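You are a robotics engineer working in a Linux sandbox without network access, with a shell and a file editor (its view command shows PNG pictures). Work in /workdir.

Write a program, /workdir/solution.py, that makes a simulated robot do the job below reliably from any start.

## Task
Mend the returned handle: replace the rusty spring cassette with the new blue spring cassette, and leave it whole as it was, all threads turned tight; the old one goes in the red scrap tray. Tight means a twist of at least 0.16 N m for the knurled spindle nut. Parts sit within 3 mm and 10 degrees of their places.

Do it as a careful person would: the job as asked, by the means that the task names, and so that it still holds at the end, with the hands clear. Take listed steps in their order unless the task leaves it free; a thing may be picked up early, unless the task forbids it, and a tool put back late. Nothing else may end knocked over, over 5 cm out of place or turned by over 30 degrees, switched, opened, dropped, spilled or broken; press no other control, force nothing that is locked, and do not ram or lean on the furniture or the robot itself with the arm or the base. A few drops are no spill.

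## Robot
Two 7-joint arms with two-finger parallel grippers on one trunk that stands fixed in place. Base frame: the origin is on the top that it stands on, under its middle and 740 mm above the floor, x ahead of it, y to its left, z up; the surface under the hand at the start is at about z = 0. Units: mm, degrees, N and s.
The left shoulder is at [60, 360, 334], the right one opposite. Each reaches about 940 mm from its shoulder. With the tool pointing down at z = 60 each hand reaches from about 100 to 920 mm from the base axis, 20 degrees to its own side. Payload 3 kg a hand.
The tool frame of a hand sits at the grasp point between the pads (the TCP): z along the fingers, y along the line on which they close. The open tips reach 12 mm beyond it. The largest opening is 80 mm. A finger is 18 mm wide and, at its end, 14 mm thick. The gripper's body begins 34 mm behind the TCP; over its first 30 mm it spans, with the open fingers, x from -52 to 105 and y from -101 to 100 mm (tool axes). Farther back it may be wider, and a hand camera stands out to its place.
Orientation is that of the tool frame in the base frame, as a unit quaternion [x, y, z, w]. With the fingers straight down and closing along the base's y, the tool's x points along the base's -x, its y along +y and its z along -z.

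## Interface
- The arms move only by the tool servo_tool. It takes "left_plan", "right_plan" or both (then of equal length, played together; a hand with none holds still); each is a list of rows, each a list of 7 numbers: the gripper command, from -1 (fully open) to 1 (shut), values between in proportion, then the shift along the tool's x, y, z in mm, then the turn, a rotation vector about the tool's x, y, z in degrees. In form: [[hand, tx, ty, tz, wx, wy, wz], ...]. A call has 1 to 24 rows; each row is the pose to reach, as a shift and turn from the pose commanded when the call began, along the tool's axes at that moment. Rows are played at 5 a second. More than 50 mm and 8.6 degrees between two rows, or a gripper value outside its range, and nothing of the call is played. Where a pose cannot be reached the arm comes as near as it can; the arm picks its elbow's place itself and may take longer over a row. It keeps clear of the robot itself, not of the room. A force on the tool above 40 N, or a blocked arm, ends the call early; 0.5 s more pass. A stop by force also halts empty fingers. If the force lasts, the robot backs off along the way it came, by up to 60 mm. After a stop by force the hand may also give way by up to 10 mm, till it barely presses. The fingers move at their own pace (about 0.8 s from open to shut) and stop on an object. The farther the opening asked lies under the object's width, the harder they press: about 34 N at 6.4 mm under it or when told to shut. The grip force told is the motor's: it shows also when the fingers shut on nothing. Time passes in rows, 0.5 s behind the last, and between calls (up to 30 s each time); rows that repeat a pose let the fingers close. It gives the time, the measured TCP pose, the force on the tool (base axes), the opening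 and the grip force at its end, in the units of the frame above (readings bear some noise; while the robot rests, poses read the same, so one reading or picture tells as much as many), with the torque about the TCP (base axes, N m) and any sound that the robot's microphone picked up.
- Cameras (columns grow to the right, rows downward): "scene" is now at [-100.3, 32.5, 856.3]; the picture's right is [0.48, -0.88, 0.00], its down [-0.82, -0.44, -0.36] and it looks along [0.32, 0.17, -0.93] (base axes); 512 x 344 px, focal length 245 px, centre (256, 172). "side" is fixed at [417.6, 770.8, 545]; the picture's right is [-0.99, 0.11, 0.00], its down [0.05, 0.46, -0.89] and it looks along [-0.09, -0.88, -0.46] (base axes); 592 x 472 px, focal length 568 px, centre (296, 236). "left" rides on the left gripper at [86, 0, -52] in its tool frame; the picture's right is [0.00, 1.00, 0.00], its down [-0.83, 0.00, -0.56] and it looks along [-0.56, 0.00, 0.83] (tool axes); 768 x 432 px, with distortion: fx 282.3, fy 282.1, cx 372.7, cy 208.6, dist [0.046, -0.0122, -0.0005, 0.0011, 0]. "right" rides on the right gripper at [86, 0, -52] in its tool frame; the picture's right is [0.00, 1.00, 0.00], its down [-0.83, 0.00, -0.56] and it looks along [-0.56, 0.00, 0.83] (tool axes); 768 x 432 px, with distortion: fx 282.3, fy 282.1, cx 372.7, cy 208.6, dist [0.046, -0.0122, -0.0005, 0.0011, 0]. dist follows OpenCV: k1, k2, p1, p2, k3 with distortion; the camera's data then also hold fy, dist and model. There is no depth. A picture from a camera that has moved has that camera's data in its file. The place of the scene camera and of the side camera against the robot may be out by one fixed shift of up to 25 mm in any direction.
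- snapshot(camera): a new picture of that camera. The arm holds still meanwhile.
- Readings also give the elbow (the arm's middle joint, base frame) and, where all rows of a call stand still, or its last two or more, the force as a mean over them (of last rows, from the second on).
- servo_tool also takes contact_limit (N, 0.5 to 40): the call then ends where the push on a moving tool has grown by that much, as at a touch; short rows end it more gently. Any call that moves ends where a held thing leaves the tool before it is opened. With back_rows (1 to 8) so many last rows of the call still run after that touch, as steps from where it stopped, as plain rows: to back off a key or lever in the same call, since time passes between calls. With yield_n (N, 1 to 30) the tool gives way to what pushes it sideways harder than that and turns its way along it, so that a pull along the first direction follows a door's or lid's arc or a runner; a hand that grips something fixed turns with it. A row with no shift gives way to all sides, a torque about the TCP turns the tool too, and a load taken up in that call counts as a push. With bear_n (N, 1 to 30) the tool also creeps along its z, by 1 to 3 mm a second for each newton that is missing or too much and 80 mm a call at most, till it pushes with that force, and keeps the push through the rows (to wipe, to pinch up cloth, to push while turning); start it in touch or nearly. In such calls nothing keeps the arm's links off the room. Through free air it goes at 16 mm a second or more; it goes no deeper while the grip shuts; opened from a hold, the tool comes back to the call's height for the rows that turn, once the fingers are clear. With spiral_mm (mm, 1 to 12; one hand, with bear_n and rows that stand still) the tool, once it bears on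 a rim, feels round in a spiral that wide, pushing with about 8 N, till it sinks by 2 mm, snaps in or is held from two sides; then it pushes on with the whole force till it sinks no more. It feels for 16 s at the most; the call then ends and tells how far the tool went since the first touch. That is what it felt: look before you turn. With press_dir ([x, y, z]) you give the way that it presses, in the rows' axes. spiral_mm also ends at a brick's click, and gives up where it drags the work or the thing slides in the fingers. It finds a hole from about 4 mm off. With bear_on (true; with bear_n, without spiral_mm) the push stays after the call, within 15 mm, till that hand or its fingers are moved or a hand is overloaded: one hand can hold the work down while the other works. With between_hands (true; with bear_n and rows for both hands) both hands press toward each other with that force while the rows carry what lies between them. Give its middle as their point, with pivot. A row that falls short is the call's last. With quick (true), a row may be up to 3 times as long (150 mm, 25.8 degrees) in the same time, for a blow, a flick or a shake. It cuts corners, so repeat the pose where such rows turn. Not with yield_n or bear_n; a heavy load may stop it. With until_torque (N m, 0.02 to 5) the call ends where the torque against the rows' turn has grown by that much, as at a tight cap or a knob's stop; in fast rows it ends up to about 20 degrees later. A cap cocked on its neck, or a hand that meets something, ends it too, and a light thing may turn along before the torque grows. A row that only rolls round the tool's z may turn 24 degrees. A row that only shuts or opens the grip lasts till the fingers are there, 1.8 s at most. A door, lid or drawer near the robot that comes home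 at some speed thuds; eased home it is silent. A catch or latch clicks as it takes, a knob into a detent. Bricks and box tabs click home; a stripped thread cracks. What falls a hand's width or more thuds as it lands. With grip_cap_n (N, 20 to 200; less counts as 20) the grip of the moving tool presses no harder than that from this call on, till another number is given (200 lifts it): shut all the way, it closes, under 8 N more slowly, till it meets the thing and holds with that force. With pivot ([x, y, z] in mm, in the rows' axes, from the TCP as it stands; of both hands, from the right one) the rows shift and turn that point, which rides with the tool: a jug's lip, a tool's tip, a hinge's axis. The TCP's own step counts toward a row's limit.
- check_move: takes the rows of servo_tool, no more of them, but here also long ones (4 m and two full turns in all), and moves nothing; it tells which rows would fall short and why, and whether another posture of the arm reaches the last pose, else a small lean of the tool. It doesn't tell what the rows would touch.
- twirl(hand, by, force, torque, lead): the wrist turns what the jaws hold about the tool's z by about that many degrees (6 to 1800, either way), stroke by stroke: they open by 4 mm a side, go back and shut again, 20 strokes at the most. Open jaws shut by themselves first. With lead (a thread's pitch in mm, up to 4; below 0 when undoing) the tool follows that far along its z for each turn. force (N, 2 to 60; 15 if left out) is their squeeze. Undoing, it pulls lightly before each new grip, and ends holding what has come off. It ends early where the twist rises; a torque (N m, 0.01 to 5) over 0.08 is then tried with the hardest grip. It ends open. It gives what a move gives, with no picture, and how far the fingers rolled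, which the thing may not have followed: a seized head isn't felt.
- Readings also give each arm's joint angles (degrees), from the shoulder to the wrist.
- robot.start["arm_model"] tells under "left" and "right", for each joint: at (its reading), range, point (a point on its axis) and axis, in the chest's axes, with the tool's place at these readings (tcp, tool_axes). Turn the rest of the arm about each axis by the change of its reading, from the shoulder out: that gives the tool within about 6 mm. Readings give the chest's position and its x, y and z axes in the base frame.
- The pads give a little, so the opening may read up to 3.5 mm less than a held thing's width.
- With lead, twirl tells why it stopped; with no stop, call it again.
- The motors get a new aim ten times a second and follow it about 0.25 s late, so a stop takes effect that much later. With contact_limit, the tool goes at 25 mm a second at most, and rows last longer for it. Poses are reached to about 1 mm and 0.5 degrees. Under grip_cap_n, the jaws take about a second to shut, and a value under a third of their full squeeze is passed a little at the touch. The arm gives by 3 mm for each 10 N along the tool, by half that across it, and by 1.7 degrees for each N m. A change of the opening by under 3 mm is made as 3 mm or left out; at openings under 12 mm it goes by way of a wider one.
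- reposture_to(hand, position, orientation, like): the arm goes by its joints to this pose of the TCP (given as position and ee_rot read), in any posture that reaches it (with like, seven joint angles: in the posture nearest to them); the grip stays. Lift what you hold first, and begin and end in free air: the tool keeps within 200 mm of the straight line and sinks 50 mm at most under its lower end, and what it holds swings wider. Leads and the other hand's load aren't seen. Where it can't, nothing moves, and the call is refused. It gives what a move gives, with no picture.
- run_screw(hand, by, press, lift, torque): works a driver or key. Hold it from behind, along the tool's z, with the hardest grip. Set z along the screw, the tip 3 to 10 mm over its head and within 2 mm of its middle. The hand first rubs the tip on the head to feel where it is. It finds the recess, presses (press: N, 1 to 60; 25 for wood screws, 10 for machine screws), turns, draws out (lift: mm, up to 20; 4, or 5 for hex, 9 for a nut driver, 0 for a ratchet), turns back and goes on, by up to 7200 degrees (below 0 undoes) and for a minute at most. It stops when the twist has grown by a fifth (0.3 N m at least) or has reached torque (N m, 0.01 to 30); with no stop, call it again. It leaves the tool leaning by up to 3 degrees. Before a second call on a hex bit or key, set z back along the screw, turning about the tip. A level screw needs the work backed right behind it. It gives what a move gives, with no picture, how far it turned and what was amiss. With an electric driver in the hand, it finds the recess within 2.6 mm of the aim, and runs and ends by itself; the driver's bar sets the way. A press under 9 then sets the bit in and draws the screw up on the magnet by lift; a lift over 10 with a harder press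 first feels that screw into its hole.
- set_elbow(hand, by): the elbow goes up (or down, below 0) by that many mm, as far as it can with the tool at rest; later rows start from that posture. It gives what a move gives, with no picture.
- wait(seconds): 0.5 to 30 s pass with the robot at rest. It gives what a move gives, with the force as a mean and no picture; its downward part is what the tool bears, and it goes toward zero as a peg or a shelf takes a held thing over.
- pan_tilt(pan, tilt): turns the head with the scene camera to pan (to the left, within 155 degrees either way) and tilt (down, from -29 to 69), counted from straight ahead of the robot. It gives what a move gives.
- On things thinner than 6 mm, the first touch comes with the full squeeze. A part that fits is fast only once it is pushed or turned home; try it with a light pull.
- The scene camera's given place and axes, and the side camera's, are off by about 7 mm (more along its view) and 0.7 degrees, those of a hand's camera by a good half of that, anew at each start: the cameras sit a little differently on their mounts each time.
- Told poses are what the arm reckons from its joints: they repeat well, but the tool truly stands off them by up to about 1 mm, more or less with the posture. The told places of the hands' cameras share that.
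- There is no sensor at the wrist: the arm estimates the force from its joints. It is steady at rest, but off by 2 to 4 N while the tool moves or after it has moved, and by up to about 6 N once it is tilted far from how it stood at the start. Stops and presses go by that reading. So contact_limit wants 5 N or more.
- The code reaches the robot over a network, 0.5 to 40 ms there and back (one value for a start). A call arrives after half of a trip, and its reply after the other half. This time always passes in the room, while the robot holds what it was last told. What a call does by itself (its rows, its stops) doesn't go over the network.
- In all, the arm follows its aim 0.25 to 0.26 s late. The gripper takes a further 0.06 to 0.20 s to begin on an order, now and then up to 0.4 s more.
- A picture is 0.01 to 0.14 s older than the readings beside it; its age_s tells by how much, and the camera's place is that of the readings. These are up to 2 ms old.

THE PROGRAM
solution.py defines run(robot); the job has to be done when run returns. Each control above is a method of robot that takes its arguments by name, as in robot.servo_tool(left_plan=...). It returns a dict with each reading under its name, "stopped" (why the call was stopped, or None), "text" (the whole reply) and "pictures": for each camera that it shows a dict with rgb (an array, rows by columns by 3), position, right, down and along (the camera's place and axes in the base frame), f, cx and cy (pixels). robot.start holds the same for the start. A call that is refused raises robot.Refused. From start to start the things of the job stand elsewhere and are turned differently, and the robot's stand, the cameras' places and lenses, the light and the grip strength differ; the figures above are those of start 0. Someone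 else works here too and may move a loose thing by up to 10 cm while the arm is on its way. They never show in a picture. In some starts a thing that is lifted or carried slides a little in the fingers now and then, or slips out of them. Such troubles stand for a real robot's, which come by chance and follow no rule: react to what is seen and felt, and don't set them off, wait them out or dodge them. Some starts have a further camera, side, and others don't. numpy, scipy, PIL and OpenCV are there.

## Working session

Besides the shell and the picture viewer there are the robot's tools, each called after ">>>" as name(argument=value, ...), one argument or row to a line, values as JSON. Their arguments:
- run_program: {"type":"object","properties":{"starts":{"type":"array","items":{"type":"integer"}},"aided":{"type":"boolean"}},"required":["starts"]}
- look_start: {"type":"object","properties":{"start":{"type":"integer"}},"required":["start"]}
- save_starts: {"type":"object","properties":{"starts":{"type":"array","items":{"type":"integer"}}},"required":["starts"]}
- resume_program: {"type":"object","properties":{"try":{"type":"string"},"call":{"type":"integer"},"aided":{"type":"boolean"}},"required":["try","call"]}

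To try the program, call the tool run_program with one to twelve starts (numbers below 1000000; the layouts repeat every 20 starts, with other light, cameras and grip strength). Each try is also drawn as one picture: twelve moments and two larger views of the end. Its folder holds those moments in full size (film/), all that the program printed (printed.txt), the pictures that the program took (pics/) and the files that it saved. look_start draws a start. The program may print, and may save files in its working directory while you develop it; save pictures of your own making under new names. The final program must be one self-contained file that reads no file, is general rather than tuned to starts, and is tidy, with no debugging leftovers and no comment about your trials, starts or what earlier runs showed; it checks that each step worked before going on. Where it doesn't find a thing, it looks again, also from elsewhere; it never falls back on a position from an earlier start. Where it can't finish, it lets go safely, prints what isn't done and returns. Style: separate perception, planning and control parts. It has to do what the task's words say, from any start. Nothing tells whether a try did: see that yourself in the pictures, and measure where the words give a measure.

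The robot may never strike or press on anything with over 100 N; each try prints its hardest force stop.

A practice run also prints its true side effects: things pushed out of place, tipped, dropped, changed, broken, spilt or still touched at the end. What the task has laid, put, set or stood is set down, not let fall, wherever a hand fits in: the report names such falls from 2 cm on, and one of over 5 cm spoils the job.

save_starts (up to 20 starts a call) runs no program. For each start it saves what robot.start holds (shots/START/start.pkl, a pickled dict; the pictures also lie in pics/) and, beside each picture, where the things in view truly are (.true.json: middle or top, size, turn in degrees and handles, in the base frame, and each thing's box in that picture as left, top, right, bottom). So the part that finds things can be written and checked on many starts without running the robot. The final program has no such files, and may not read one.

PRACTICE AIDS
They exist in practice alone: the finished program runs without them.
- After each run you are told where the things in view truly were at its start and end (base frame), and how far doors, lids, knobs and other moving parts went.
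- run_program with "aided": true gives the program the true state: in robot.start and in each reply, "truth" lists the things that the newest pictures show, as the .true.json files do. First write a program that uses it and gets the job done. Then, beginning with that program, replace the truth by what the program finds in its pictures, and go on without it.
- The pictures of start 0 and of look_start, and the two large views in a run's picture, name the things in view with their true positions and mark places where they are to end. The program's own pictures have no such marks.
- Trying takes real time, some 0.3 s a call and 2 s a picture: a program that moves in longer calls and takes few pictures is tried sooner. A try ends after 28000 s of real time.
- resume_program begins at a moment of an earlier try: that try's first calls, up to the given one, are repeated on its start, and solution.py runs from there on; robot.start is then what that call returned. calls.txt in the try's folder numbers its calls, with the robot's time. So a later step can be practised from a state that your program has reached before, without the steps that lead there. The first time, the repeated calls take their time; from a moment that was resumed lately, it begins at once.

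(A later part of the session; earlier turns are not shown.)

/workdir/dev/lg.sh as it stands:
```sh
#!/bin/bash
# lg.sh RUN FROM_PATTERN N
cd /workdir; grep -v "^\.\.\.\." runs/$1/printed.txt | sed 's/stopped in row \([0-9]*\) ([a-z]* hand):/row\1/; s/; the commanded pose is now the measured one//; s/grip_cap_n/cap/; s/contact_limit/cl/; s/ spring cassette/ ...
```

```bash
cd /workdir && dev/lg.sh 016_start2 "leg blue" 12; echo; dev/lg.sh 016_start7 "leg rusty ('right" 30 | grep -v " find \|spindle" ; echo; dev/lg.sh 016_start3 "leg stop cam" 32 220; echo; dev/lg.sh 016_start3 "leg blue" 34 220; grep -n "refused" runs/016_start2/calls.txt runs/016_start7/calls.txt | head -3
```

```text
  leg blue ('left', '(186.7 -256.8 18.8 y-18.6 t30.0)', 'aside 0', 'relay', 'cost 5.0') 2.8s
   #123 385s r repos  (218.4 160.4 282.2 y-1.9 t2.1) q[68, 2, 6, 123, -3, 54, 77] f[ 1.2 -0.5 -3.1] op57.8/0  dq 3
   #124 387s r repos  (169.9 14.9 388.1 y-3.1 t0.2) q[70, -30, 3, 140, 2, 70, 75] f[ 1.   0.8 -1.4] op57.8/0  dq 4
   #125 389s r repos  (390.0 -151.3 388.2 y-18.9 t0.2) q[31, -30, 1, 140, 1, 70, 51] f[-0.8  0.3 -1.8] op57.8/0  dq 1
   #126 391s r repos  (445.8 -419.7 388.6 y-34.3 t0.1) q[-9, -30, 0, 140, 0, 70, 26] f[ 0.5 -0.3 -1.9] op57.8/0  dq 0
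   #127 392s r repos  (310.7 -658.9 388.1 y-49.8 t0.1) q[-50, -30, 0, 140, 0, 70, 0] f[ 0.4 -1.3 -1.1] op57.8/0  dq 0
   #128 396s l repos  (443.8 426.3 388.4 y23.5 t0.2) q[-10, -30, 0, 140, 0, 70, 14] f[-0.2  2.1  0.6] op57.8/0  dq 0
   #129 398s l repos  (395.9 162.1 388.0 y-3.6 t0.2) q[31, -30, 0, 140, 0, 70, 27] f[0.5 0.5 1. ] op57.8/0  dq 0
   #130 400s l repos  (188.0 -8.7 387.7 y-30.1 t0.2) q[69, -30, 2, 140, 1, 70, 40] f[2.4 0.8 1.5] op57.8/0  dq 2
blue: reposture_to was refused: it found no way there; nothing moved; trying again
   #132 400s l servo1  (188.3 -8.6 387.7 y-30.1 t0.3) f[2.4 0.8 1.6] op57.8/0  
   #133 402s l servo4  (188.0 -7.8 463.1 y-30.1 t0.3) f[ 0.5 -0.5  0.3] op57.8/0  
   #134 403s l servo1  (188.0 -7.8 463.0 y-30.1 t0.3) f[ 0.5 -0.4  0.5] op79.9/0  

  leg rusty ('right', '(420.0 320.0 15.5 y-30.0 t0.0)', 'aside 0', 'direct', 'cost 0.0') 3.1s
   #88 326s l repos  (444.1 515.2 234.2 y10.6 t5.4) q[-21, -12, 0, 147, -4, 50, -8] f[-1.1 -0.9  0.8] op57.8/0  dq 0
   #89 328s l repos  (311.3 658.5 388.0 y50.2 t0.1) q[-50, -30, 0, 140, 0, 70, 0] f[-0.6  1.1  0.2] op57.8/0  dq 0
   #90 330s r repos  (483.1 -334.0 289.8 y-42.0 t17.9) q[-7, -17, 4, 143, 22, 58, 28] f[ 1.  -2.8  1. ] op80.0/0  dq 0
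   #91 332s r repos  (324.6 -13.8 191.6 y-45.0 t29.9) q[34, -3, 11, 147, 44, 47, 56] f[ 1.3 -1.1  0.1] op80.0/0  dq 3
   #92 look right 
   #93 334s r repos  (287.5 23.4 181.8 y-45.0 t0.1) q[51, -3, 8, 147, 1, 35, 104] f[ 0.3 -2.2 -1.2] op80.0/0  dq 9
   #94 look right 
   #95 338s r repos  (291.2 -5.2 181.7 y59.9 t0.3) q[53, -6, 4, 151, 1, 34, -4] f[ 0.8  1.3 -0.8] op80.0/0  dq 4
   #96 look right 
   #97 341s r repos  (317.5 5.1 181.4 y165.1 t0.3) q[55, -2, 0, 147, 0, 35, -110] f[-1.1 -1.  -0.9] op80.0/0  dq 0
   #98 look right 
   #99 344s r repos  (305.0 27.0 181.3 y-105.0 t0.2) q[56, -1, 2, 145, 0, 36, -197] f[ 0.9 -1.2 -1.5] op80.0/0  dq 2
   #100 look right 
  calibrate 5 [ 0.91 -1.08  8.86 -0.25 -0.29 -0.12] (300.4 -19.8 0.0 y0.0 t0.0) -> (300.6 -20.1 0.0 y0.5 t0.0) share 0.79
   #101 348s r repos  (385.1 201.3 163.0 y112.3 t0.5) q[59, 28, 1, 105, 0, 47, -52] f[-1.4 -2.1 -1. ] op80.0/0  dq 0
   #102 352s r repos  (420.1 320.0 90.4 y-30.0 t0.3) q[62, 58, 0, 64, 0, 58, 92] f[-0.3 -1.4 -0.6] op80.0/0  dq 0
   #103 look right 
   #104 353s r servo1  (420.0 320.2 90.4 y-30.0 t0.1) f[-0.7 -2.2 -0.7] op57.0/0  
   #105 354s r servo2  (421.4 319.9 55.8 y-29.4 t0.1) f[-0.2 -0.9 -0.4] op57.0/0  
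   #106 357s r servo9 {'cl': 10} (421.6 319.5 15.7 y-29.5 t0.1) f[ 0.9 -0.4  0.4] op57.0/0  
   #107 358s r servo3 {'cap': 40.0} (421.4 319.5 15.6 y-29.5 t0.1) f[ 0.7 -0.6  0.5] op36.9/34  
   #108 look right 
  inhand rusty (422.3 318.7 -0.5 y-29.4 t0.6) d_tool [-1.2  -0.3   0.52] rot [-0.   -0.62  0.1 ] px 1.06 share 0.63 TRUE [422.0, 318.0, 7.0] y-29.0 t0
   #109 359s r servo2  (421.1 319.1 59.5 y-29.5 t0.1) f[ 0.7  0.  -1.2] op36.9/34  
   #110 360s r repos  (421.3 319.3 149.8 y-29.5 t0.1) q[62, 53, 0, 64, 0, 63, 92] f[ 1.1 -0.3 -2.2] op36.9/34  dq 0
rusty: reposture_to was refused: it found no way there; nothing moved; trying again
   #112 361s r servo1  (421.3 319.0 149.9 y-29.4 t0.1) f[ 1.1  0.4 -1.8] op36.9/34  
rusty: reposture_to was refused: it found no way there; nothing moved; trying again
   #114 362s r servo1  (421.3 319.0 149.8 y-29.4 t0.1) f[ 1.1  0.5 -1.7] op36.9/34  

  leg stop cam ('left', '(300.1 -70.0 106.8 y-90.3 t0.0)', 'aside 0', 'direct', 'cost 0.0') 0.0s
   #58 280s l servo3  (299.8 -70.1 182.1 y-90.0 t0.2) f[ 1.2 -1.1  2.1] op45.6/0  
   #59 look left 
  spindle stop cam (300.1 -70.0 97.3 y89.3 t0.0) dz 4.3 share 0.62 TRUE [300.0, -66.0, 97.0] y-90.0 t0
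   #60 280s l servo1  (300.0 -69.6 186.6 y-90.5 t0.2) f[ 1.6 -0.3  1.9] op45.6/0  
   #61 look left 
  spindle stop cam (300.1 -70.0 93.2 y89.6 t0.0) dz 0.2 share 0.62 TRUE [300.0, -66.0, 97.0] y-90.0 t0
   #62 281s l servo1  (300.1 -69.8 181.9 y-90.5 t0.2) f[ 1.3 -0.1  2. ] op45.6/0  
   #63 look left 
  spindle stop cam (300.1 -70.0 97.3 y89.2 t0.0) dz 4.3 share 0.64 TRUE [300.0, -66.0, 97.0] y-90.0 t0
   #64 282s l servo1  (300.1 -69.6 186.0 y-90.5 t0.2) f[ 0.5 -0.3  1.8] op45.6/0  
   #65 look left 
  spindle stop cam (300.1 -70.0 97.1 y89.3 t0.0) dz 4.1 share 0.61 TRUE [300.0, -66.0, 97.0] y-90.0 t0
   #66 283s l servo1  (300.1 -69.7 185.9 y-90.5 t0.2) f[ 0.9 -0.3  1.5] op45.6/0  
   #67 284s l servo2  (300.4 -70.2 151.1 y-90.5 t0.2) f[ 1.  -1.4  1.7] op45.6/0  
   #68 286s l servo9 {'cl': 10} (300.4 -70.2 111.0 y-90.5 t0.2) f[ 1.4 -1.   3.7] op45.6/0  
   #69 288s l servo3 {'cap': 40.0} (299.9 -70.3 111.1 y-90.5 t0.3) f[-1.  -1.5  3.7] op24.8/44  
   #70 look left 
  inhand stop cam (299.4 -71.1 97.0 y89.3 t0.1) d_tool [-1.16 -0.39  0.1 ] rot [-0.    0.07 -0.01] px 2.03 share 0.15 TRUE [300.0, -66.0, 98.0] y-90.0 t0
   #71 289s l servo5  (300.2 -70.0 139.1 y-90.5 t0.2) f[ 1.7 -0.3  0.9] op24.8/44  
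   #72 290s l repos  (299.5 -129.0 139.1 y-90.0 t0.5) q[61, 17, 2, 128, 0, 35, -26] f[ 0.3 -0.7  2.5] op0.0/34 stopped (left hand): the held thing left the tool dq 2
stop cam: the arm was stopped: stopped (left hand): the held thing left the tool; trying again
   #73 292s l servo1  (299.5 -128.9 138.9 y-90.0 t0.5) f[ 0.5 -0.8  2.7] op80.0/0  
   #74 294s l repos  (258.7 -140.1 189.2 y-165.4 t34.1) q[83, 12, -7, 127, -44, 51, -57] f[ 0.3 -0.2  0.4] op80.0/0  dq 3
   #75 look left 
  find stop cam 520 (180.3 -86.3 0.0 y59.6 t0.0) share 0.39 TRUE [302.0, -129.0, 85.0] y-109.0 t0 0.6s
  find stop cam 520 (327.4 158.6 4.0 y9.7 t0.0) share 0.27 TRUE [302.0, -129.0, 85.0] y-109.0 t0 0.4s
  find stop cam 520 (298.4 61.1 8.0 y-22.7 t0.0) share 0.16 TRUE [302.0, -129.0, 85.0] y-109.0 t0 0.4s
  find stop cam 520 (301.0 -133.4 80.0 y73.1 t0.0) share 0.84 TRUE [302.0, -129.0, 85.0] y-109.0 t0 0.4s
  spindle stop cam (300.1 -70.0 96.7 y-53.8 t0.0) dz 3.7 share 0.27 TRUE [302.0, -129.0, 85.0] y-109.0 t0
  leg stop cam ('left', '(301.0 -133.4 93.8 y-91.9 t0.0)', 'aside 0', 'direct', 'cost 2.3') 1.5s
   #76 299s l repos  (300.9 -133.6 169.1 y-91.9 t0.1) q[63, 14, 1, 127, 0, 39, -28] f[ 1.  -0.7  1.8] op80.0/0  dq 1
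   #77 look left 

  leg blue ('left', '(184.6 -82.9 15.5 y14.0 t0.0)', 'aside 0', 'relay', 'cost 3.8') 3.3s
   #105 339s l repos  (334.0 213.9 150.3 y0.5 t19.8) q[26, -11, -2, 160, 10, 50, 17] f[ 2.6 -1.   3.1] op57.6/0  dq 1
   #106 340s l repos  (306.7 62.4 149.0 y8.0 t9.9) q[48, -3, 1, 152, 6, 40, 52] f[ 0.7 -0.7  3.2] op57.6/0  dq 2
   #107 342s l repos  (184.1 -82.8 150.1 y14.2 t0.2) q[73, 4, 1, 145, 0, 31, 89] f[ 0.6 -0.8  3.1] op57.6/0  dq 1
   #108 343s l repos  (184.6 -82.7 90.5 y14.1 t0.1) q[73, 13, 1, 145, -1, 22, 89] f[ 1.9 -1.   0.8] op57.6/0  dq 2
   #109 look left 
  find blue 12 (184.8 -85.9 0.0 y-164.8 t0.0) share 0.95 TRUE [182.0, -86.0, 7.0] y-166.0 t0 0.1s
   #110 344s l servo1  (185.2 -86.0 90.5 y15.1 t0.0) f[ 1.7 -1.   0.8] op57.6/0  
   #111 look left 
  find blue 12 (184.8 -85.7 0.0 y-165.3 t0.0) share 0.98 TRUE [182.0, -86.0, 7.0] y-166.0 t0 0.1s
   #112 345s l servo1  (185.1 -85.9 90.5 y15.1 t0.0) f[ 1.7 -1.3  1.1] op57.6/0  
   #113 346s l servo2  (185.3 -85.4 55.1 y14.5 t0.2) f[1.7 0.4 1.2] op57.6/0  
   #114 348s l servo9 {'cl': 10} (185.2 -85.6 15.2 y14.6 t0.2) f[ 0.9 -0.4  0.4] op57.6/0  
   #115 349s l servo3 {'cap': 40.0} (185.3 -85.6 15.2 y14.6 t0.2) f[ 0.5 -0.4  0.9] op36.4/43  
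   #116 look left 
  inhand blue (185.7 -85.4 -0.6 y-164.5 t0.3) d_tool [-0.97  0.08  0.63] rot [0.   0.26 0.87] px 0.69 share 0.82 TRUE [182.0, -86.0, 7.0] y-166.0 t0
   #117 350s l servo2  (184.8 -85.2 60.3 y14.6 t0.2) f[ 1.2 -0.8  3. ] op36.4/44  
   #118 352s l repos  (140.6 -160.2 60.0 y-30.3 t0.2) q[80, 25, 1, 131, -1, 24, 52] f[ 2.1 -0.1  0.8] op36.4/43  dq 1
   #119 look left 
  inhand blue (141.5 -160.2 44.1 y149.8 t0.2) d_tool [-0.34  0.35  0.05] rot [-0.   -0.11 -0.92] px 1.16 share 0.77 TRUE [138.0, -158.0, 51.0] y150.0 t0
   #120 354s l servo16 {'cl': 6} (140.5 -160.4 36.7 y-30.1 t0.2) f[ 1.2 -0.3  1.2] op9.6/0 row8 the held thing left the tool 
   #121 356s l servo9 {'cl': 6} (140.5 -160.6 25.5 y-30.1 t0.1) f[1.7 0.  0.6] op0.0/34 row6 TOUCH 
   #122 357s l servo5 {'cl': 6} (140.5 -160.6 25.4 y-30.1 t0.1) f[ 1.4 -0.2  1.1] op0.0/34 row2 TOUCH 
blue: something is in the way; trying again
   #123 359s l servo1  (140.5 -160.7 25.6 y-30.1 t0.1) f[ 1.8 -0.5  0.5] op80.0/0  
   #124 360s l repos  (141.0 -160.7 150.0 y-30.1 t0.1) q[79, 13, 2, 132, -1, 35, 52] f[ 1.7 -0.6  1.9] op80.0/0  dq 1
   #125 362s l repos  (182.4 -160.1 189.3 y0.4 t34.1) q[61, 16, 7, 120, 34, 62, 48] f[ 2.  -0.5  2.1] op80.0/0  dq 1
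   #126 look left 
  find blue 520 (139.2 -159.3 0.0 y143.9 t0.0) share 1.00 TRUE [137.0, -158.0, 7.0] y144.0 t0 0.6s
  find blue 520 (308.0 207.1 4.0 y-27.5 t0.0) share 0.19 TRUE [137.0, -158.0, 7.0] y144.0 t0 0.3s
  find blue 520 (343.6 -119.6 8.0 y-110.8 t0.0) share 0.14 TRUE [137.0, -158.0, 7.0] y144.0 t0 0.3s
  find blue 520 (271.6 32.9 80.0 y36.9 t0.0) share 0.09 TRUE [137.0, -158.0, 7.0] y144.0 t0 0.3s
  spindle blue (300.1 -70.0 78.6 y-131.7 t0.0) dz -1.4 share 0.03 TRUE [137.0, -158.0, 7.0] y144.0 t0
  leg blue ('left', '(139.2 -159.3 15.5 y143.9 t0.0)', 'aside 0', 'direct', 'cost 0.0') 0.0s
   #127 368s l repos  (138.6 -159.9 90.4 y144.0 t0.2) q[78, 21, 3, 132, -3, 27, -132] f[ 0.9 -0.7  0.4] op80.0/0  dq 4
```

```bash
cd /workdir && dev/lg.sh 016_start4 "leg rusty" 86 190 | grep -v "share 0.[0-3]"; grep -h "spindle \(dust\|spindle\|stop\|rusty\|blue\)" runs/016_*/printed.txt | grep -v "share 0.[0-3]" | awk '{for(i=1;i<=NF;i++) if($i=="dz") print $2,$3,$(i+1),$(i+3)}' | sort | awk '{k=$1; a[k]=a[k]" "$3"/"$4} END{for(k in a) print k,a[k]}'
```

```text
  leg rusty ('left', '(300.2 -20.0 95.5 y-90.7 t0.0)', 'aside 0', 'relay', 'cost 3.5') 6.8s
   #74 312s l servo3  (300.0 -20.0 170.1 y-90.6 t0.1) f[2.3 1.4 0.7] op46.5/0  
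   #75 look left 
  spindle rusty (300.2 -20.0 80.6 y-90.3 t0.0) dz 0.6 share 0.84 TRUE [300.0, -22.0, 87.0] y-90.0 t0
   #76 313s l servo1  (300.2 -20.3 170.2 y-90.6 t0.1) f[ 1.9  1.3 -0.2] op57.5/0  
   #77 314s l servo2  (300.9 -20.2 135.0 y-90.2 t0.2) f[0.4 1.6 0.2] op57.5/0  
   #78 316s l servo9 {'cl': 10} (300.3 -20.0 95.6 y-90.2 t0.2) f[0.7 1.7 0.3] op57.5/0  
   #79 317s l servo3 {'cap': 40.0} (300.2 -19.9 95.5 y-90.2 t0.2) f[1.5 1.2 1. ] op36.5/42  
   #80 look left 
  inhand rusty (300.7 -19.4 79.7 y-89.2 t0.4) d_tool [0.62 0.56 0.33] rot [-0.   -0.4   1.02] px 2.71 share 0.45 TRUE [300.0, -22.0, 87.0] y-90.0 t0
   #81 320s l servo8  (300.0 -19.7 140.3 y-90.2 t0.2) f[ 0.7  1.9 -0.4] op36.5/42  
   #82 321s l repos  (401.8 143.7 149.0 y-51.4 t0.5) q[40, -4, -8, 155, 0, 28, -19] f[ 1.4  0.1 -0.1] op0.0/30 heard: thud | stopped (left hand): the held thing left the tool dq 21
rusty: the arm was stopped: stopped (left hand): the held thing left the tool; trying again
   #83 323s l servo1  (401.6 142.2 149.1 y-51.4 t0.5) f[ 1.2  1.5 -1.1] op79.7/0  
   #84 324s l repos  (390.9 102.7 188.9 y-105.2 t34.0) q[46, 2, 2, 139, -32, 63, -36] f[ 2.  -1.1  0.5] op79.7/0  dq 8
   #85 look left 
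  find rusty 520 (401.6 134.2 0.0 y-45.9 t0.0) share 0.99 TRUE [404.0, 131.0, 7.0] y-43.0 t0 0.5s
  leg rusty ('right', '(401.6 134.2 15.5 y-0.9 t0.0)', 'aside 0', 'direct', 'cost 4.5') 7.6s
   #86 336s l repos  (473.2 302.2 256.4 y-49.5 t24.1) q[16, -9, 0, 139, -22, 66, -24] f[ 0.4 -1.6  0.5] op79.7/0  dq 2
   #87 338s l repos  (440.0 507.9 322.2 y1.2 t12.7) q[-17, -19, 0, 139, -11, 68, -12] f[-0.3  1.1 -0.2] op79.7/0  dq 1
   #88 340s l repos  (311.1 659.3 388.5 y50.1 t0.3) q[-50, -30, 0, 140, 0, 70, 0] f[ 0.2  2.  -0.6] op79.7/0  dq 0
   #89 342s r repos  (483.2 -332.8 290.2 y-42.0 t17.8) q[-6, -17, 4, 143, 22, 58, 28] f[ 1.8 -0.1  1.2] op79.9/0  dq 0
   #90 344s r repos  (325.0 -14.6 191.4 y-45.2 t30.1) q[34, -3, 10, 147, 45, 47, 55] f[ 1.4 -0.4  1.1] op79.9/0  dq 2
   #91 look right 
   #92 346s r repos  (288.1 22.9 182.0 y-45.2 t0.2) q[53, -3, 6, 147, 0, 35, 104] f[ 1.3 -0.4  1.3] op79.9/0  dq 6
   #93 look right 
   #94 349s r repos  (291.9 -5.2 181.6 y60.0 t0.3) q[55, -6, 2, 151, 1, 35, -4] f[ 1.3 -0.8  0.8] op79.9/0  dq 2
   #95 look right 
   #96 352s r repos  (317.6 5.4 181.9 y164.9 t0.2) q[57, -2, -2, 147, 0, 36, -110] f[ 0.7 -0.4 -0.2] op79.9/0  dq 2
   #97 look right 
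   #98 355s r repos  (305.2 26.8 181.5 y-104.8 t0.2) q[58, -1, 0, 145, 0, 36, -197] f[ 0.9  0.7 -0.1] op79.9/0  dq 0
   #99 look right 
  calibrate 5 [ 1.89  1.36  5.24  0.11 -0.05 -0.32] (300.2 -20.0 0.0 y-0.7 t0.0) -> (300.1 -20.2 0.0 y0.3 t0.0) share 0.66
   #100 362s r repos  (401.6 134.3 90.0 y-0.7 t0.3) q[56, 30, 0, 116, 1, 34, 55] f[ 0.  -0.3  1.1] op79.9/0  dq 1
   #101 look right 
  find rusty 12 (403.0 132.3 0.0 y-42.5 t0.0) share 0.84 TRUE [404.0, 131.0, 7.0] y-43.0 t0 0.1s
   #102 363s r servo1  (403.0 132.3 90.3 y2.4 t0.3) f[-0.2  0.2  0.4] op79.9/0  
   #103 look right 
  find rusty 12 (402.4 132.6 0.0 y-42.2 t0.0) share 0.82 TRUE [404.0, 131.0, 7.0] y-43.0 t0 0.1s
   #104 364s r servo1  (402.9 132.3 90.4 y2.4 t0.3) f[-0.1  0.2  0.5] op57.0/0  
   #105 365s r servo2  (403.0 132.7 55.8 y2.9 t0.3) f[0.  0.1 1.4] op57.0/0  
   #106 368s r servo9 {'cl': 10} (402.8 132.7 15.9 y2.9 t0.3) f[1.4 0.4 1.7] op57.0/0  
   #107 369s r servo3 {'cap': 40.0} (402.7 132.5 15.2 y2.9 t0.3) f[1.4 0.3 1.4] op37.0/42  
   #108 look right 
  inhand rusty (405.0 133.0 -1.4 y-41.5 t0.9) d_tool [-2.59  0.36  1.45] rot [ 0.64 -0.64  0.64] px 1.47 share 0.67 TRUE [404.0, 131.0, 7.0] y-43.0 t0
   #109 370s r servo2  (402.5 132.5 60.8 y2.9 t0.3) f[ 0.4 -0.6 -0.2] op23.9/0  
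   #110 371s r repos  (402.7 132.7 60.8 y2.9 t0.3) q[55, 33, 0, 116, 0, 31, 52] f[ 0.3 -0.5 -0.1] op0.0/32 stopped (right hand): the held thing left the tool dq 10
rusty: the arm was stopped: stopped (right hand): the held thing left the tool; trying again
   #111 372s r servo1  (402.8 132.7 60.8 y2.9 t0.3) f[ 0.2 -0.6 -0.1] op79.4/0  
   #112 374s r repos  (439.0 112.0 188.9 y-29.9 t33.9) q[35, 26, 9, 106, 32, 63, 55] f[ 0.8 -0.1  1.1] op79.4/0  dq 1
   #113 look right 
  find rusty 520 (409.0 159.4 0.0 y21.0 t0.0) share 0.93 TRUE [412.0, 160.0, 7.0] y20.0 t0 0.5s
  leg rusty ('right', '(399.7 174.9 18.0 y-159.0 t20.0)', 'aside -18', 'direct', 'cost 8.2') 11.1s
   #114 387s r repos  (439.3 111.9 260.5 y-29.9 t33.9) q[34, 20, 9, 104, 31, 70, 59] f[-0.8 -1.6  0.6] op79.4/0  dq 0
   #115 390s r repos  (423.2 121.7 239.3 y81.7 t4.2) q[52, 15, 0, 113, 6, 52, -33] f[ 1.5 -0.4  0.6] op79.4/0  dq 2
   #116 393s r repos  (375.7 165.7 260.4 y-159.2 t19.9) q[74, 10, -13, 122, -19, 34, -126] f[ 1.  -0.3 -0.4] op79.4/0  dq 0
   #117 394s r repos  (375.7 165.5 88.7 y-158.8 t20.0) q[72, 30, -14, 123, -26, 14, -116] f[1.7 1.7 1. ] op79.4/0  dq 4
   #118 look right 
  find rusty 12 (409.3 159.5 0.0 y19.3 t0.0) share 0.81 TRUE [412.0, 160.0, 7.0] y20.0 t0 0.1s
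   #119 395s r servo1  (375.8 165.5 88.7 y-158.9 t19.9) f[1.8 1.7 1.1] op79.4/0  
   #120 396s r servo2  (387.7 170.7 56.1 y-160.5 t19.8) f[1.7 1.  1.1] op79.4/0  
   #121 398s r servo8 {'cl': 10} (400.9 175.6 18.2 y-160.5 t19.8) f[-0.6  0.4  1.5] op79.4/0  
   #122 400s r servo3 {'cap': 40.0} (400.0 174.9 18.4 y-160.5 t19.8) f[-0.5  0.4  0.5] op36.5/43  
   #123 look right 
  inhand rusty (402.3 176.3 -1.7 y20.2 t1.2) d_tool [-1.56 -0.58  1.2 ] rot [-0.01 -1.18  0.84] px 2.11 share 0.69 TRUE [406.0, 178.0, 7.0] y21.0 t1
   #124 401s r servo2  (385.5 170.1 60.5 y-160.5 t19.8) f[ 0.4  0.9 -0.9] op36.5/42  
   #125 402s r repos  (384.6 170.3 149.4 y-160.6 t19.9) q[70, 23, -11, 122, -23, 22, -118] f[ 0.1  0.1 -0.5] op36.3/41  dq 1
   #126 407s r repos  (305.8 262.3 149.7 y0.3 t19.7) q[59, 38, 7, 90, 16, 61, 55] f[2.1 0.  0.8] op36.3/41  dq 0
   #127 408s r repos  (305.4 262.1 68.3 y-0.2 t19.7) q[59, 46, 7, 90, 16, 54, 54] f[1.  0.1 1. ] op36.3/42  dq 1
   #128 look right 
   #129 412s r servo16 {'cl': 6} (305.5 262.4 22.3 y-0.2 t19.8) f[ 0.4 -1.1  4.9] op36.3/41  
   #130 413s r servo1  (305.7 262.5 22.3 y-0.2 t19.8) f[1.1 0.5 0.7] op57.3/0  
   #131 415s r servo4  (330.9 261.1 90.4 y-0.3 t19.8) f[-0.7 -0.8  0.4] op57.3/0  
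   #132 look right 
Done: put the rusty cassette in the scrap tray
  leg blue ('left', '(352.0 -230.4 15.5 y149.7 t0.0)', 'aside 0', 'direct', 'cost 0.1') 0.1s
   #133 417s r repos  (292.4 155.8 296.3 y6.8 t8.9) q[58, 8, 6, 113, 7, 64, 54] f[1.1 0.8 0. ] op57.3/0  dq 3
   #134 419s r repos  (232.7 -9.8 388.4 y10.7 t0.3) q[64, -30, -1, 140, 0, 70, 54] f[0.9 0.7 0.5] op57.3/0  dq 1
spindle  -0.0/0.83 -0.1/0.75 -0.4/0.90 -0.5/0.81 -1.1/0.96 -1.4/0.90 0.0/0.92 0.4/0.79 0.6/0.88 0.7/0.79
dust  -0.0/0.84 -0.2/0.76 -0.3/0.62 -0.3/0.77 -0.6/0.70 0.1/0.55 0.1/0.72 0.2/0.76 0.4/0.79 0.6/0.67
rusty  0.6/0.84 0.9/0.77 0.9/0.90 1.1/0.84 1.3/0.86 1.5/0.96
stop  -0.6/0.68 -0.7/0.74 -2.1/0.74 0.0/0.69 0.2/0.62 0.6/0.68 0.7/0.72 0.8/0.69 1.0/0.64 1.2/0.64 4.1/0.61 4.3/0.62 4.3/0.64
blue  -0.4/0.84 0.1/0.85 0.5/0.87 1.4/0.87
```

```bash
cd /workdir && ls -la . src dev && wc -l src/* && cat src/a_head.py
```

```text
.:
total 108
drwxr-xr-x 10 agent agent  4096 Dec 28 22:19 .
drwxr-xr-x 22 root  root   4096 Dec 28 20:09 ..
drwxr-xr-x  2 agent agent  4096 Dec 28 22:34 __pycache__
drwxr-xr-x  2 agent agent  4096 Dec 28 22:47 dev
drwxr-xr-x  2 agent agent  4096 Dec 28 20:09 pics
drwxr-xr-x 26 agent agent  4096 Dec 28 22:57 runs
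drwxr-xr-x 22 agent agent  4096 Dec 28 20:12 shots
-rw-r--r--  1 agent agent 66567 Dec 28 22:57 solution.py
drwxr-xr-x  2 agent agent  4096 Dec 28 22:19 src
drwxr-xr-x  3 agent agent  4096 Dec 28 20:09 start0
drwxr-xr-x  2 agent agent  4096 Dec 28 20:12 v

dev:
total 136
drwxr-xr-x  2 agent agent 4096 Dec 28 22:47 .
drwxr-xr-x 10 agent agent 4096 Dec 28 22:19 ..
-rw-r--r--  1 agent agent 3246 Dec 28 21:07 ba.py
-rw-r--r--  1 agent agent 3035 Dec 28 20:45 base.py
-rw-r--r--  1 agent agent  872 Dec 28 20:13 e1.py
-rw-r--r--  1 agent agent 1697 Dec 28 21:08 e10.py
-rw-r--r--  1 agent agent 1020 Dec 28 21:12 e11.py
-rw-r--r--  1 agent agent 1284 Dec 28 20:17 e2.py
-rw-r--r--  1 agent agent  396 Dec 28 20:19 e3.py
-rw-r--r--  1 agent agent 1556 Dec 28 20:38 e4.py
-rw-r--r--  1 agent agent  501 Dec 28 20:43 e5.py
-rw-r--r--  1 agent agent 1731 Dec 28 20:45 e6.py
-rw-r--r--  1 agent agent  645 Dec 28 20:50 e7.py
-rw-r--r--  1 agent agent  554 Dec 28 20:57 e8.py
-rw-r--r--  1 agent agent 1418 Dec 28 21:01 e9.py
-rw-r--r--  1 agent agent  176 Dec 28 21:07 fix1.npy
-rw-r--r--  1 agent agent 3829 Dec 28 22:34 hooks.py
-rw-r--r--  1 agent agent 1466 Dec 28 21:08 kin.py
-rwxr-xr-x  1 agent agent  324 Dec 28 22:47 lg.sh
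-rw-r--r--  1 agent agent  534 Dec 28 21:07 m2.py
-rw-r--r--  1 agent agent 1614 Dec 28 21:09 m3.py
-rw-r--r--  1 agent agent 1311 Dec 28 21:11 m4.py
-rw-r--r--  1 agent agent  951 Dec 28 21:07 meas.py
-rwxr-xr-x  1 agent agent  234 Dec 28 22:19 mk.sh
-rw-r--r--  1 agent agent  494 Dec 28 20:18 mont.py
-rw-r--r--  1 agent agent 1602 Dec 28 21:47 t1.py
-rw-r--r--  1 agent agent  922 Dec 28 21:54 t2.py
-rw-r--r--  1 agent agent  461 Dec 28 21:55 t3.py
-rw-r--r--  1 agent agent 2035 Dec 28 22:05 t4.py
-rw-r--r--  1 agent agent  899 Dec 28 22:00 t5.py
-rw-r--r--  1 agent agent 1260 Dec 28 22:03 t6.py
-rw-r--r--  1 agent agent  634 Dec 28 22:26 t7.py
-rw-r--r--  1 agent agent 1552 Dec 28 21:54 tp.py
-rw-r--r--  1 agent agent  895 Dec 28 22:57 x1.py

src:
total 76
drwxr-xr-x  2 agent agent  4096 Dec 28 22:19 .
drwxr-xr-x 10 agent agent  4096 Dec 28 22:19 ..
-rw-r--r--  1 agent agent  7300 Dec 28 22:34 a_head.py
-rw-r--r--  1 agent agent 15132 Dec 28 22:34 b_perception.py
-rw-r--r--  1 agent agent 23007 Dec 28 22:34 c_planning.py
-rw-r--r--  1 agent agent 20233 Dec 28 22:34 d_control.py
  192 src/a_head.py
  285 src/b_perception.py
  414 src/c_planning.py
  474 src/d_control.py
 1365 total
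"""Mend the returned handle: swap its rusty spring cassette for the new blue one.

The stack on the square spindle is, from below: spring cassette, stop cam, knurled nut, dust cup.
Units are mm, degrees, N and s. Poses are 4 x 4 matrices in the base frame unless named otherwise.
The file has four parts: what the things look like, perception, planning and control.
"""
import itertools
from dataclasses import dataclass

import cv2
import numpy as np
from scipy.ndimage import gaussian_filter1d
from scipy.optimize import least_squares
from scipy.spatial.transform import Rotation


class Trouble(Exception):
    """A step could not be done."""


class Mishap(Trouble):
    """Something went wrong that another try may put right."""


# ======================================================================================
# Poses
# ======================================================================================

def shift(x, y, z):
    pose = np.eye(4)
    pose[:3, 3] = x, y, z
    return pose


def turn(x, y, z):
    pose = np.eye(4)
    pose[:3, :3] = Rotation.from_rotvec([x, y, z], degrees=True).as_matrix()
    return pose


def frame(place, yaw=0.0):
    return shift(*place) @ turn(0, 0, yaw)


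def tool_pose(place, yaw, lean=0.0):
    """Fingers down, the camera toward yaw + 180; a lean tips the fingers toward the camera's side."""
    return frame(place, yaw) @ turn(0, 180, 0) @ turn(0, lean, 0)


def raised(pose, height):
    return shift(0, 0, height) @ pose


def inverse(pose):
    return np.linalg.inv(pose)


def carry(pose, points):
    """Points (n, 3) moved by one pose or by a stack of them."""
    return points @ np.swapaxes(pose[..., :3, :3], -1, -2) + pose[..., None, :3, 3]


def heading(pose):
    return float(np.degrees(np.arctan2(pose[1, 0], pose[0, 0])))


def tilt(pose):
    return float(np.degrees(np.arccos(min(1.0, abs(pose[2, 2])))))


def wrap(angle):
    return (angle + 180.0) % 360.0 - 180.0


def apart(a, b):
    """Level distance between two poses."""
    return float(np.linalg.norm(a[:2, 3] - b[:2, 3]))


def rotation_vector(pose):
    return Rotation.from_matrix(pose[:3, :3]).as_rotvec(degrees=True)


def grid(half_x, half_y, step):
    x, y = np.meshgrid(np.arange(-half_x, half_x + 1e-6, step), np.arange(-half_y, half_y + 1e-6, step))
    return np.c_[x.ravel(), y.ravel(), np.zeros(x.size)]


# ======================================================================================
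# The things
# ======================================================================================
# An outline is an array of edge points, one row each: place (3), level outward normal (2), the
# height of the wall under the edge, the colour channel, and whether the inside is higher (1) or
# lower (-1) in that channel, or either (0).

LIGHT, BLUE, YELLOW, RED = range(4)


def ring(radius, z, channel, sign, count, wall=0.0, skip=0.0):
    angle = np.radians(np.linspace(skip, 360 - skip, count, endpoint=bool(skip)))
    c, s = np.cos(angle), np.sin(angle)
    return np.c_[radius * c, radius * s, np.full(count, z), c, s, np.tile([wall, channel, sign], (count, 1))]


def side(start, end, z, channel, sign, count, wall=0.0):
    """A straight edge with the inside to its left."""
    start, along = np.array(start, float), np.subtract(end, start)
    points = start + np.linspace(0.15, 0.85, count)[:, None] * along
    normal = np.array([along[1], -along[0]]) / np.linalg.norm(along)
    return np.c_[points, np.tile([z, *normal, wall, channel, sign], (count, 1))]


def oblong(x0, x1, y0, y1, z, channel, sign, count, wall=0.0):
    corners = [(x0, y0), (x1, y0), (x1, y1), (x0, y1)]
    return np.vstack([side(corners[i], corners[(i + 1) % 4], z, channel, sign, count, wall) for i in range(4)])


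def lug(root, reach, half, z, channel):
    corners = [(root, -half), (reach, -half), (reach, half), (root, half)]
    return np.vstack([side(corners[i], corners[i + 1], z, channel, 1, 6, z) for i in range(3)])


@dataclass(frozen=True, eq=False)
class Part:
    """A loose round part. Its frame is under its middle, with x toward the lug, if it has one."""
    name: str
    radius: float
    height: float
    reach: float          # radius with the lug
    rise: float           # how far above its underside the finger tips take it
    seat: float           # height of its underside in the handle
    lug_way: float        # its yaw in the handle
    rings: np.ndarray     # the edges that look the same however it is turned
    marks: np.ndarray     # the edges that show how it is turned

    @property
    def keyed(self):
        return len(self.marks) > 0

    @property
    def opening(self):
        """How wide the jaws open to go round it."""
        return 2 * self.radius + 20

    @property
    def outline(self):
        return np.vstack([self.rings, self.marks])


def cassette(name, channel):
    rings = np.vstack([ring(18.7, 13, channel, 1, 36, wall=13, skip=18), ring(16.0, 13, channel, -1, 24),
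                       ring(7.5, 13, channel, 1, 12)])
    marks = np.vstack([lug(18.7, 24.0, 3.5, 12, channel), oblong(-4.2, 4.2, -4.2, 4.2, 13, channel, -1, 4)])
    return Part(name, 18.7, 13, 24.3, 3.5, 80, -90, rings, marks)


NO_MARKS = np.zeros((0, 8))
NEW = cassette("blue spring cassette", BLUE)
OLD = cassette("rusty spring cassette", RED)
CAM = Part("stop cam", 13.2, 9, 22.5, 1.8, 93, 90, ring(13.2, 8.6, YELLOW, 1, 36, wall=8.2, skip=30),
           np.vstack([lug(13.2, 22.0, 5.0, 7, YELLOW), oblong(-4.25, 4.25, -4.25, 4.25, 9, YELLOW, -1, 5)]))
NUT = Part("spindle nut", 12.8, 12, 13, 1.8, 102, 0,
           np.vstack([ring(12.8, 12, LIGHT, 0, 32, wall=12), ring(3.3, 12, LIGHT, -1, 20)]), NO_MARKS)
CUP = Part("dust cup", 28, 40, 28, 16, 80, 0,
           np.vstack([ring(28, 38, channel, 1, 48, wall=38) for channel in (YELLOW, LIGHT)]), NO_MARKS)

# The handle's frame is on the bench under the spindle, with y toward the yellow label.
HOLDER_FOOT = 8.0
PLATE_TOP = 80.0
STUD_TOP = 110.0
LABEL = oblong(-12, 12, 40, 80, PLATE_TOP, YELLOW, 1, 10)
HOLDER = np.vstack([LABEL, side((-55, 150), (-55, -150), 8, LIGHT, -1, 16, wall=8),
                    side((-55, -150), (55, -150), 8, LIGHT, -1, 6, wall=8),
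                    side((55, -150), (55, 150), 8, LIGHT, -1, 16, wall=8),
                    side((55, 150), (-55, 150), 8, LIGHT, -1, 6, wall=8)])
PLATE = np.vstack([LABEL] + [side((32 * s, y * s), (32 * s, (y + 60) * s), PLATE_TOP, LIGHT, 1, 8)
                             for s in (-1, 1) for y in (-92, 32)])
THREAD_PITCH = 1.0
THREAD_TURNS = 6.2
TIGHT = 0.16

TRAY = oblong(-55, 55, -75, 75, 26, RED, 1, 10, wall=26)
TRAY_FLOOR = 4.0

# The leaflet's frame is under the middle of its front edge, with x away from the reader. Its print is
# given as patches (left, right, bottom, top, brightness) on the sloping board.
LEAFLET_SLOPE = turn(0, 30, 0)
LEAFLET_PRINT = [(195, -70, 280, 296, -1), (-62, -192, 48, 90, -1), (-55, -180, 126, 136, -1),
                 (80, 0, 72, 84, -1), (20, -35, 46, 64, -1), (180, 115, 192, 210, -1), (95, -195, 144, 154, -1),
                 (198, 130, 14, 32, -1), (-58, -195, 14, 32, 1), (-58, -195, 102, 118, 1), (95, -45, 14, 30, 1),
                 (95, -45, 118, 136, 1), (195, 108, 146, 172, 1), (95, -195, 226, 240, 1), (-85, -200, 280, 298, 1)]
```

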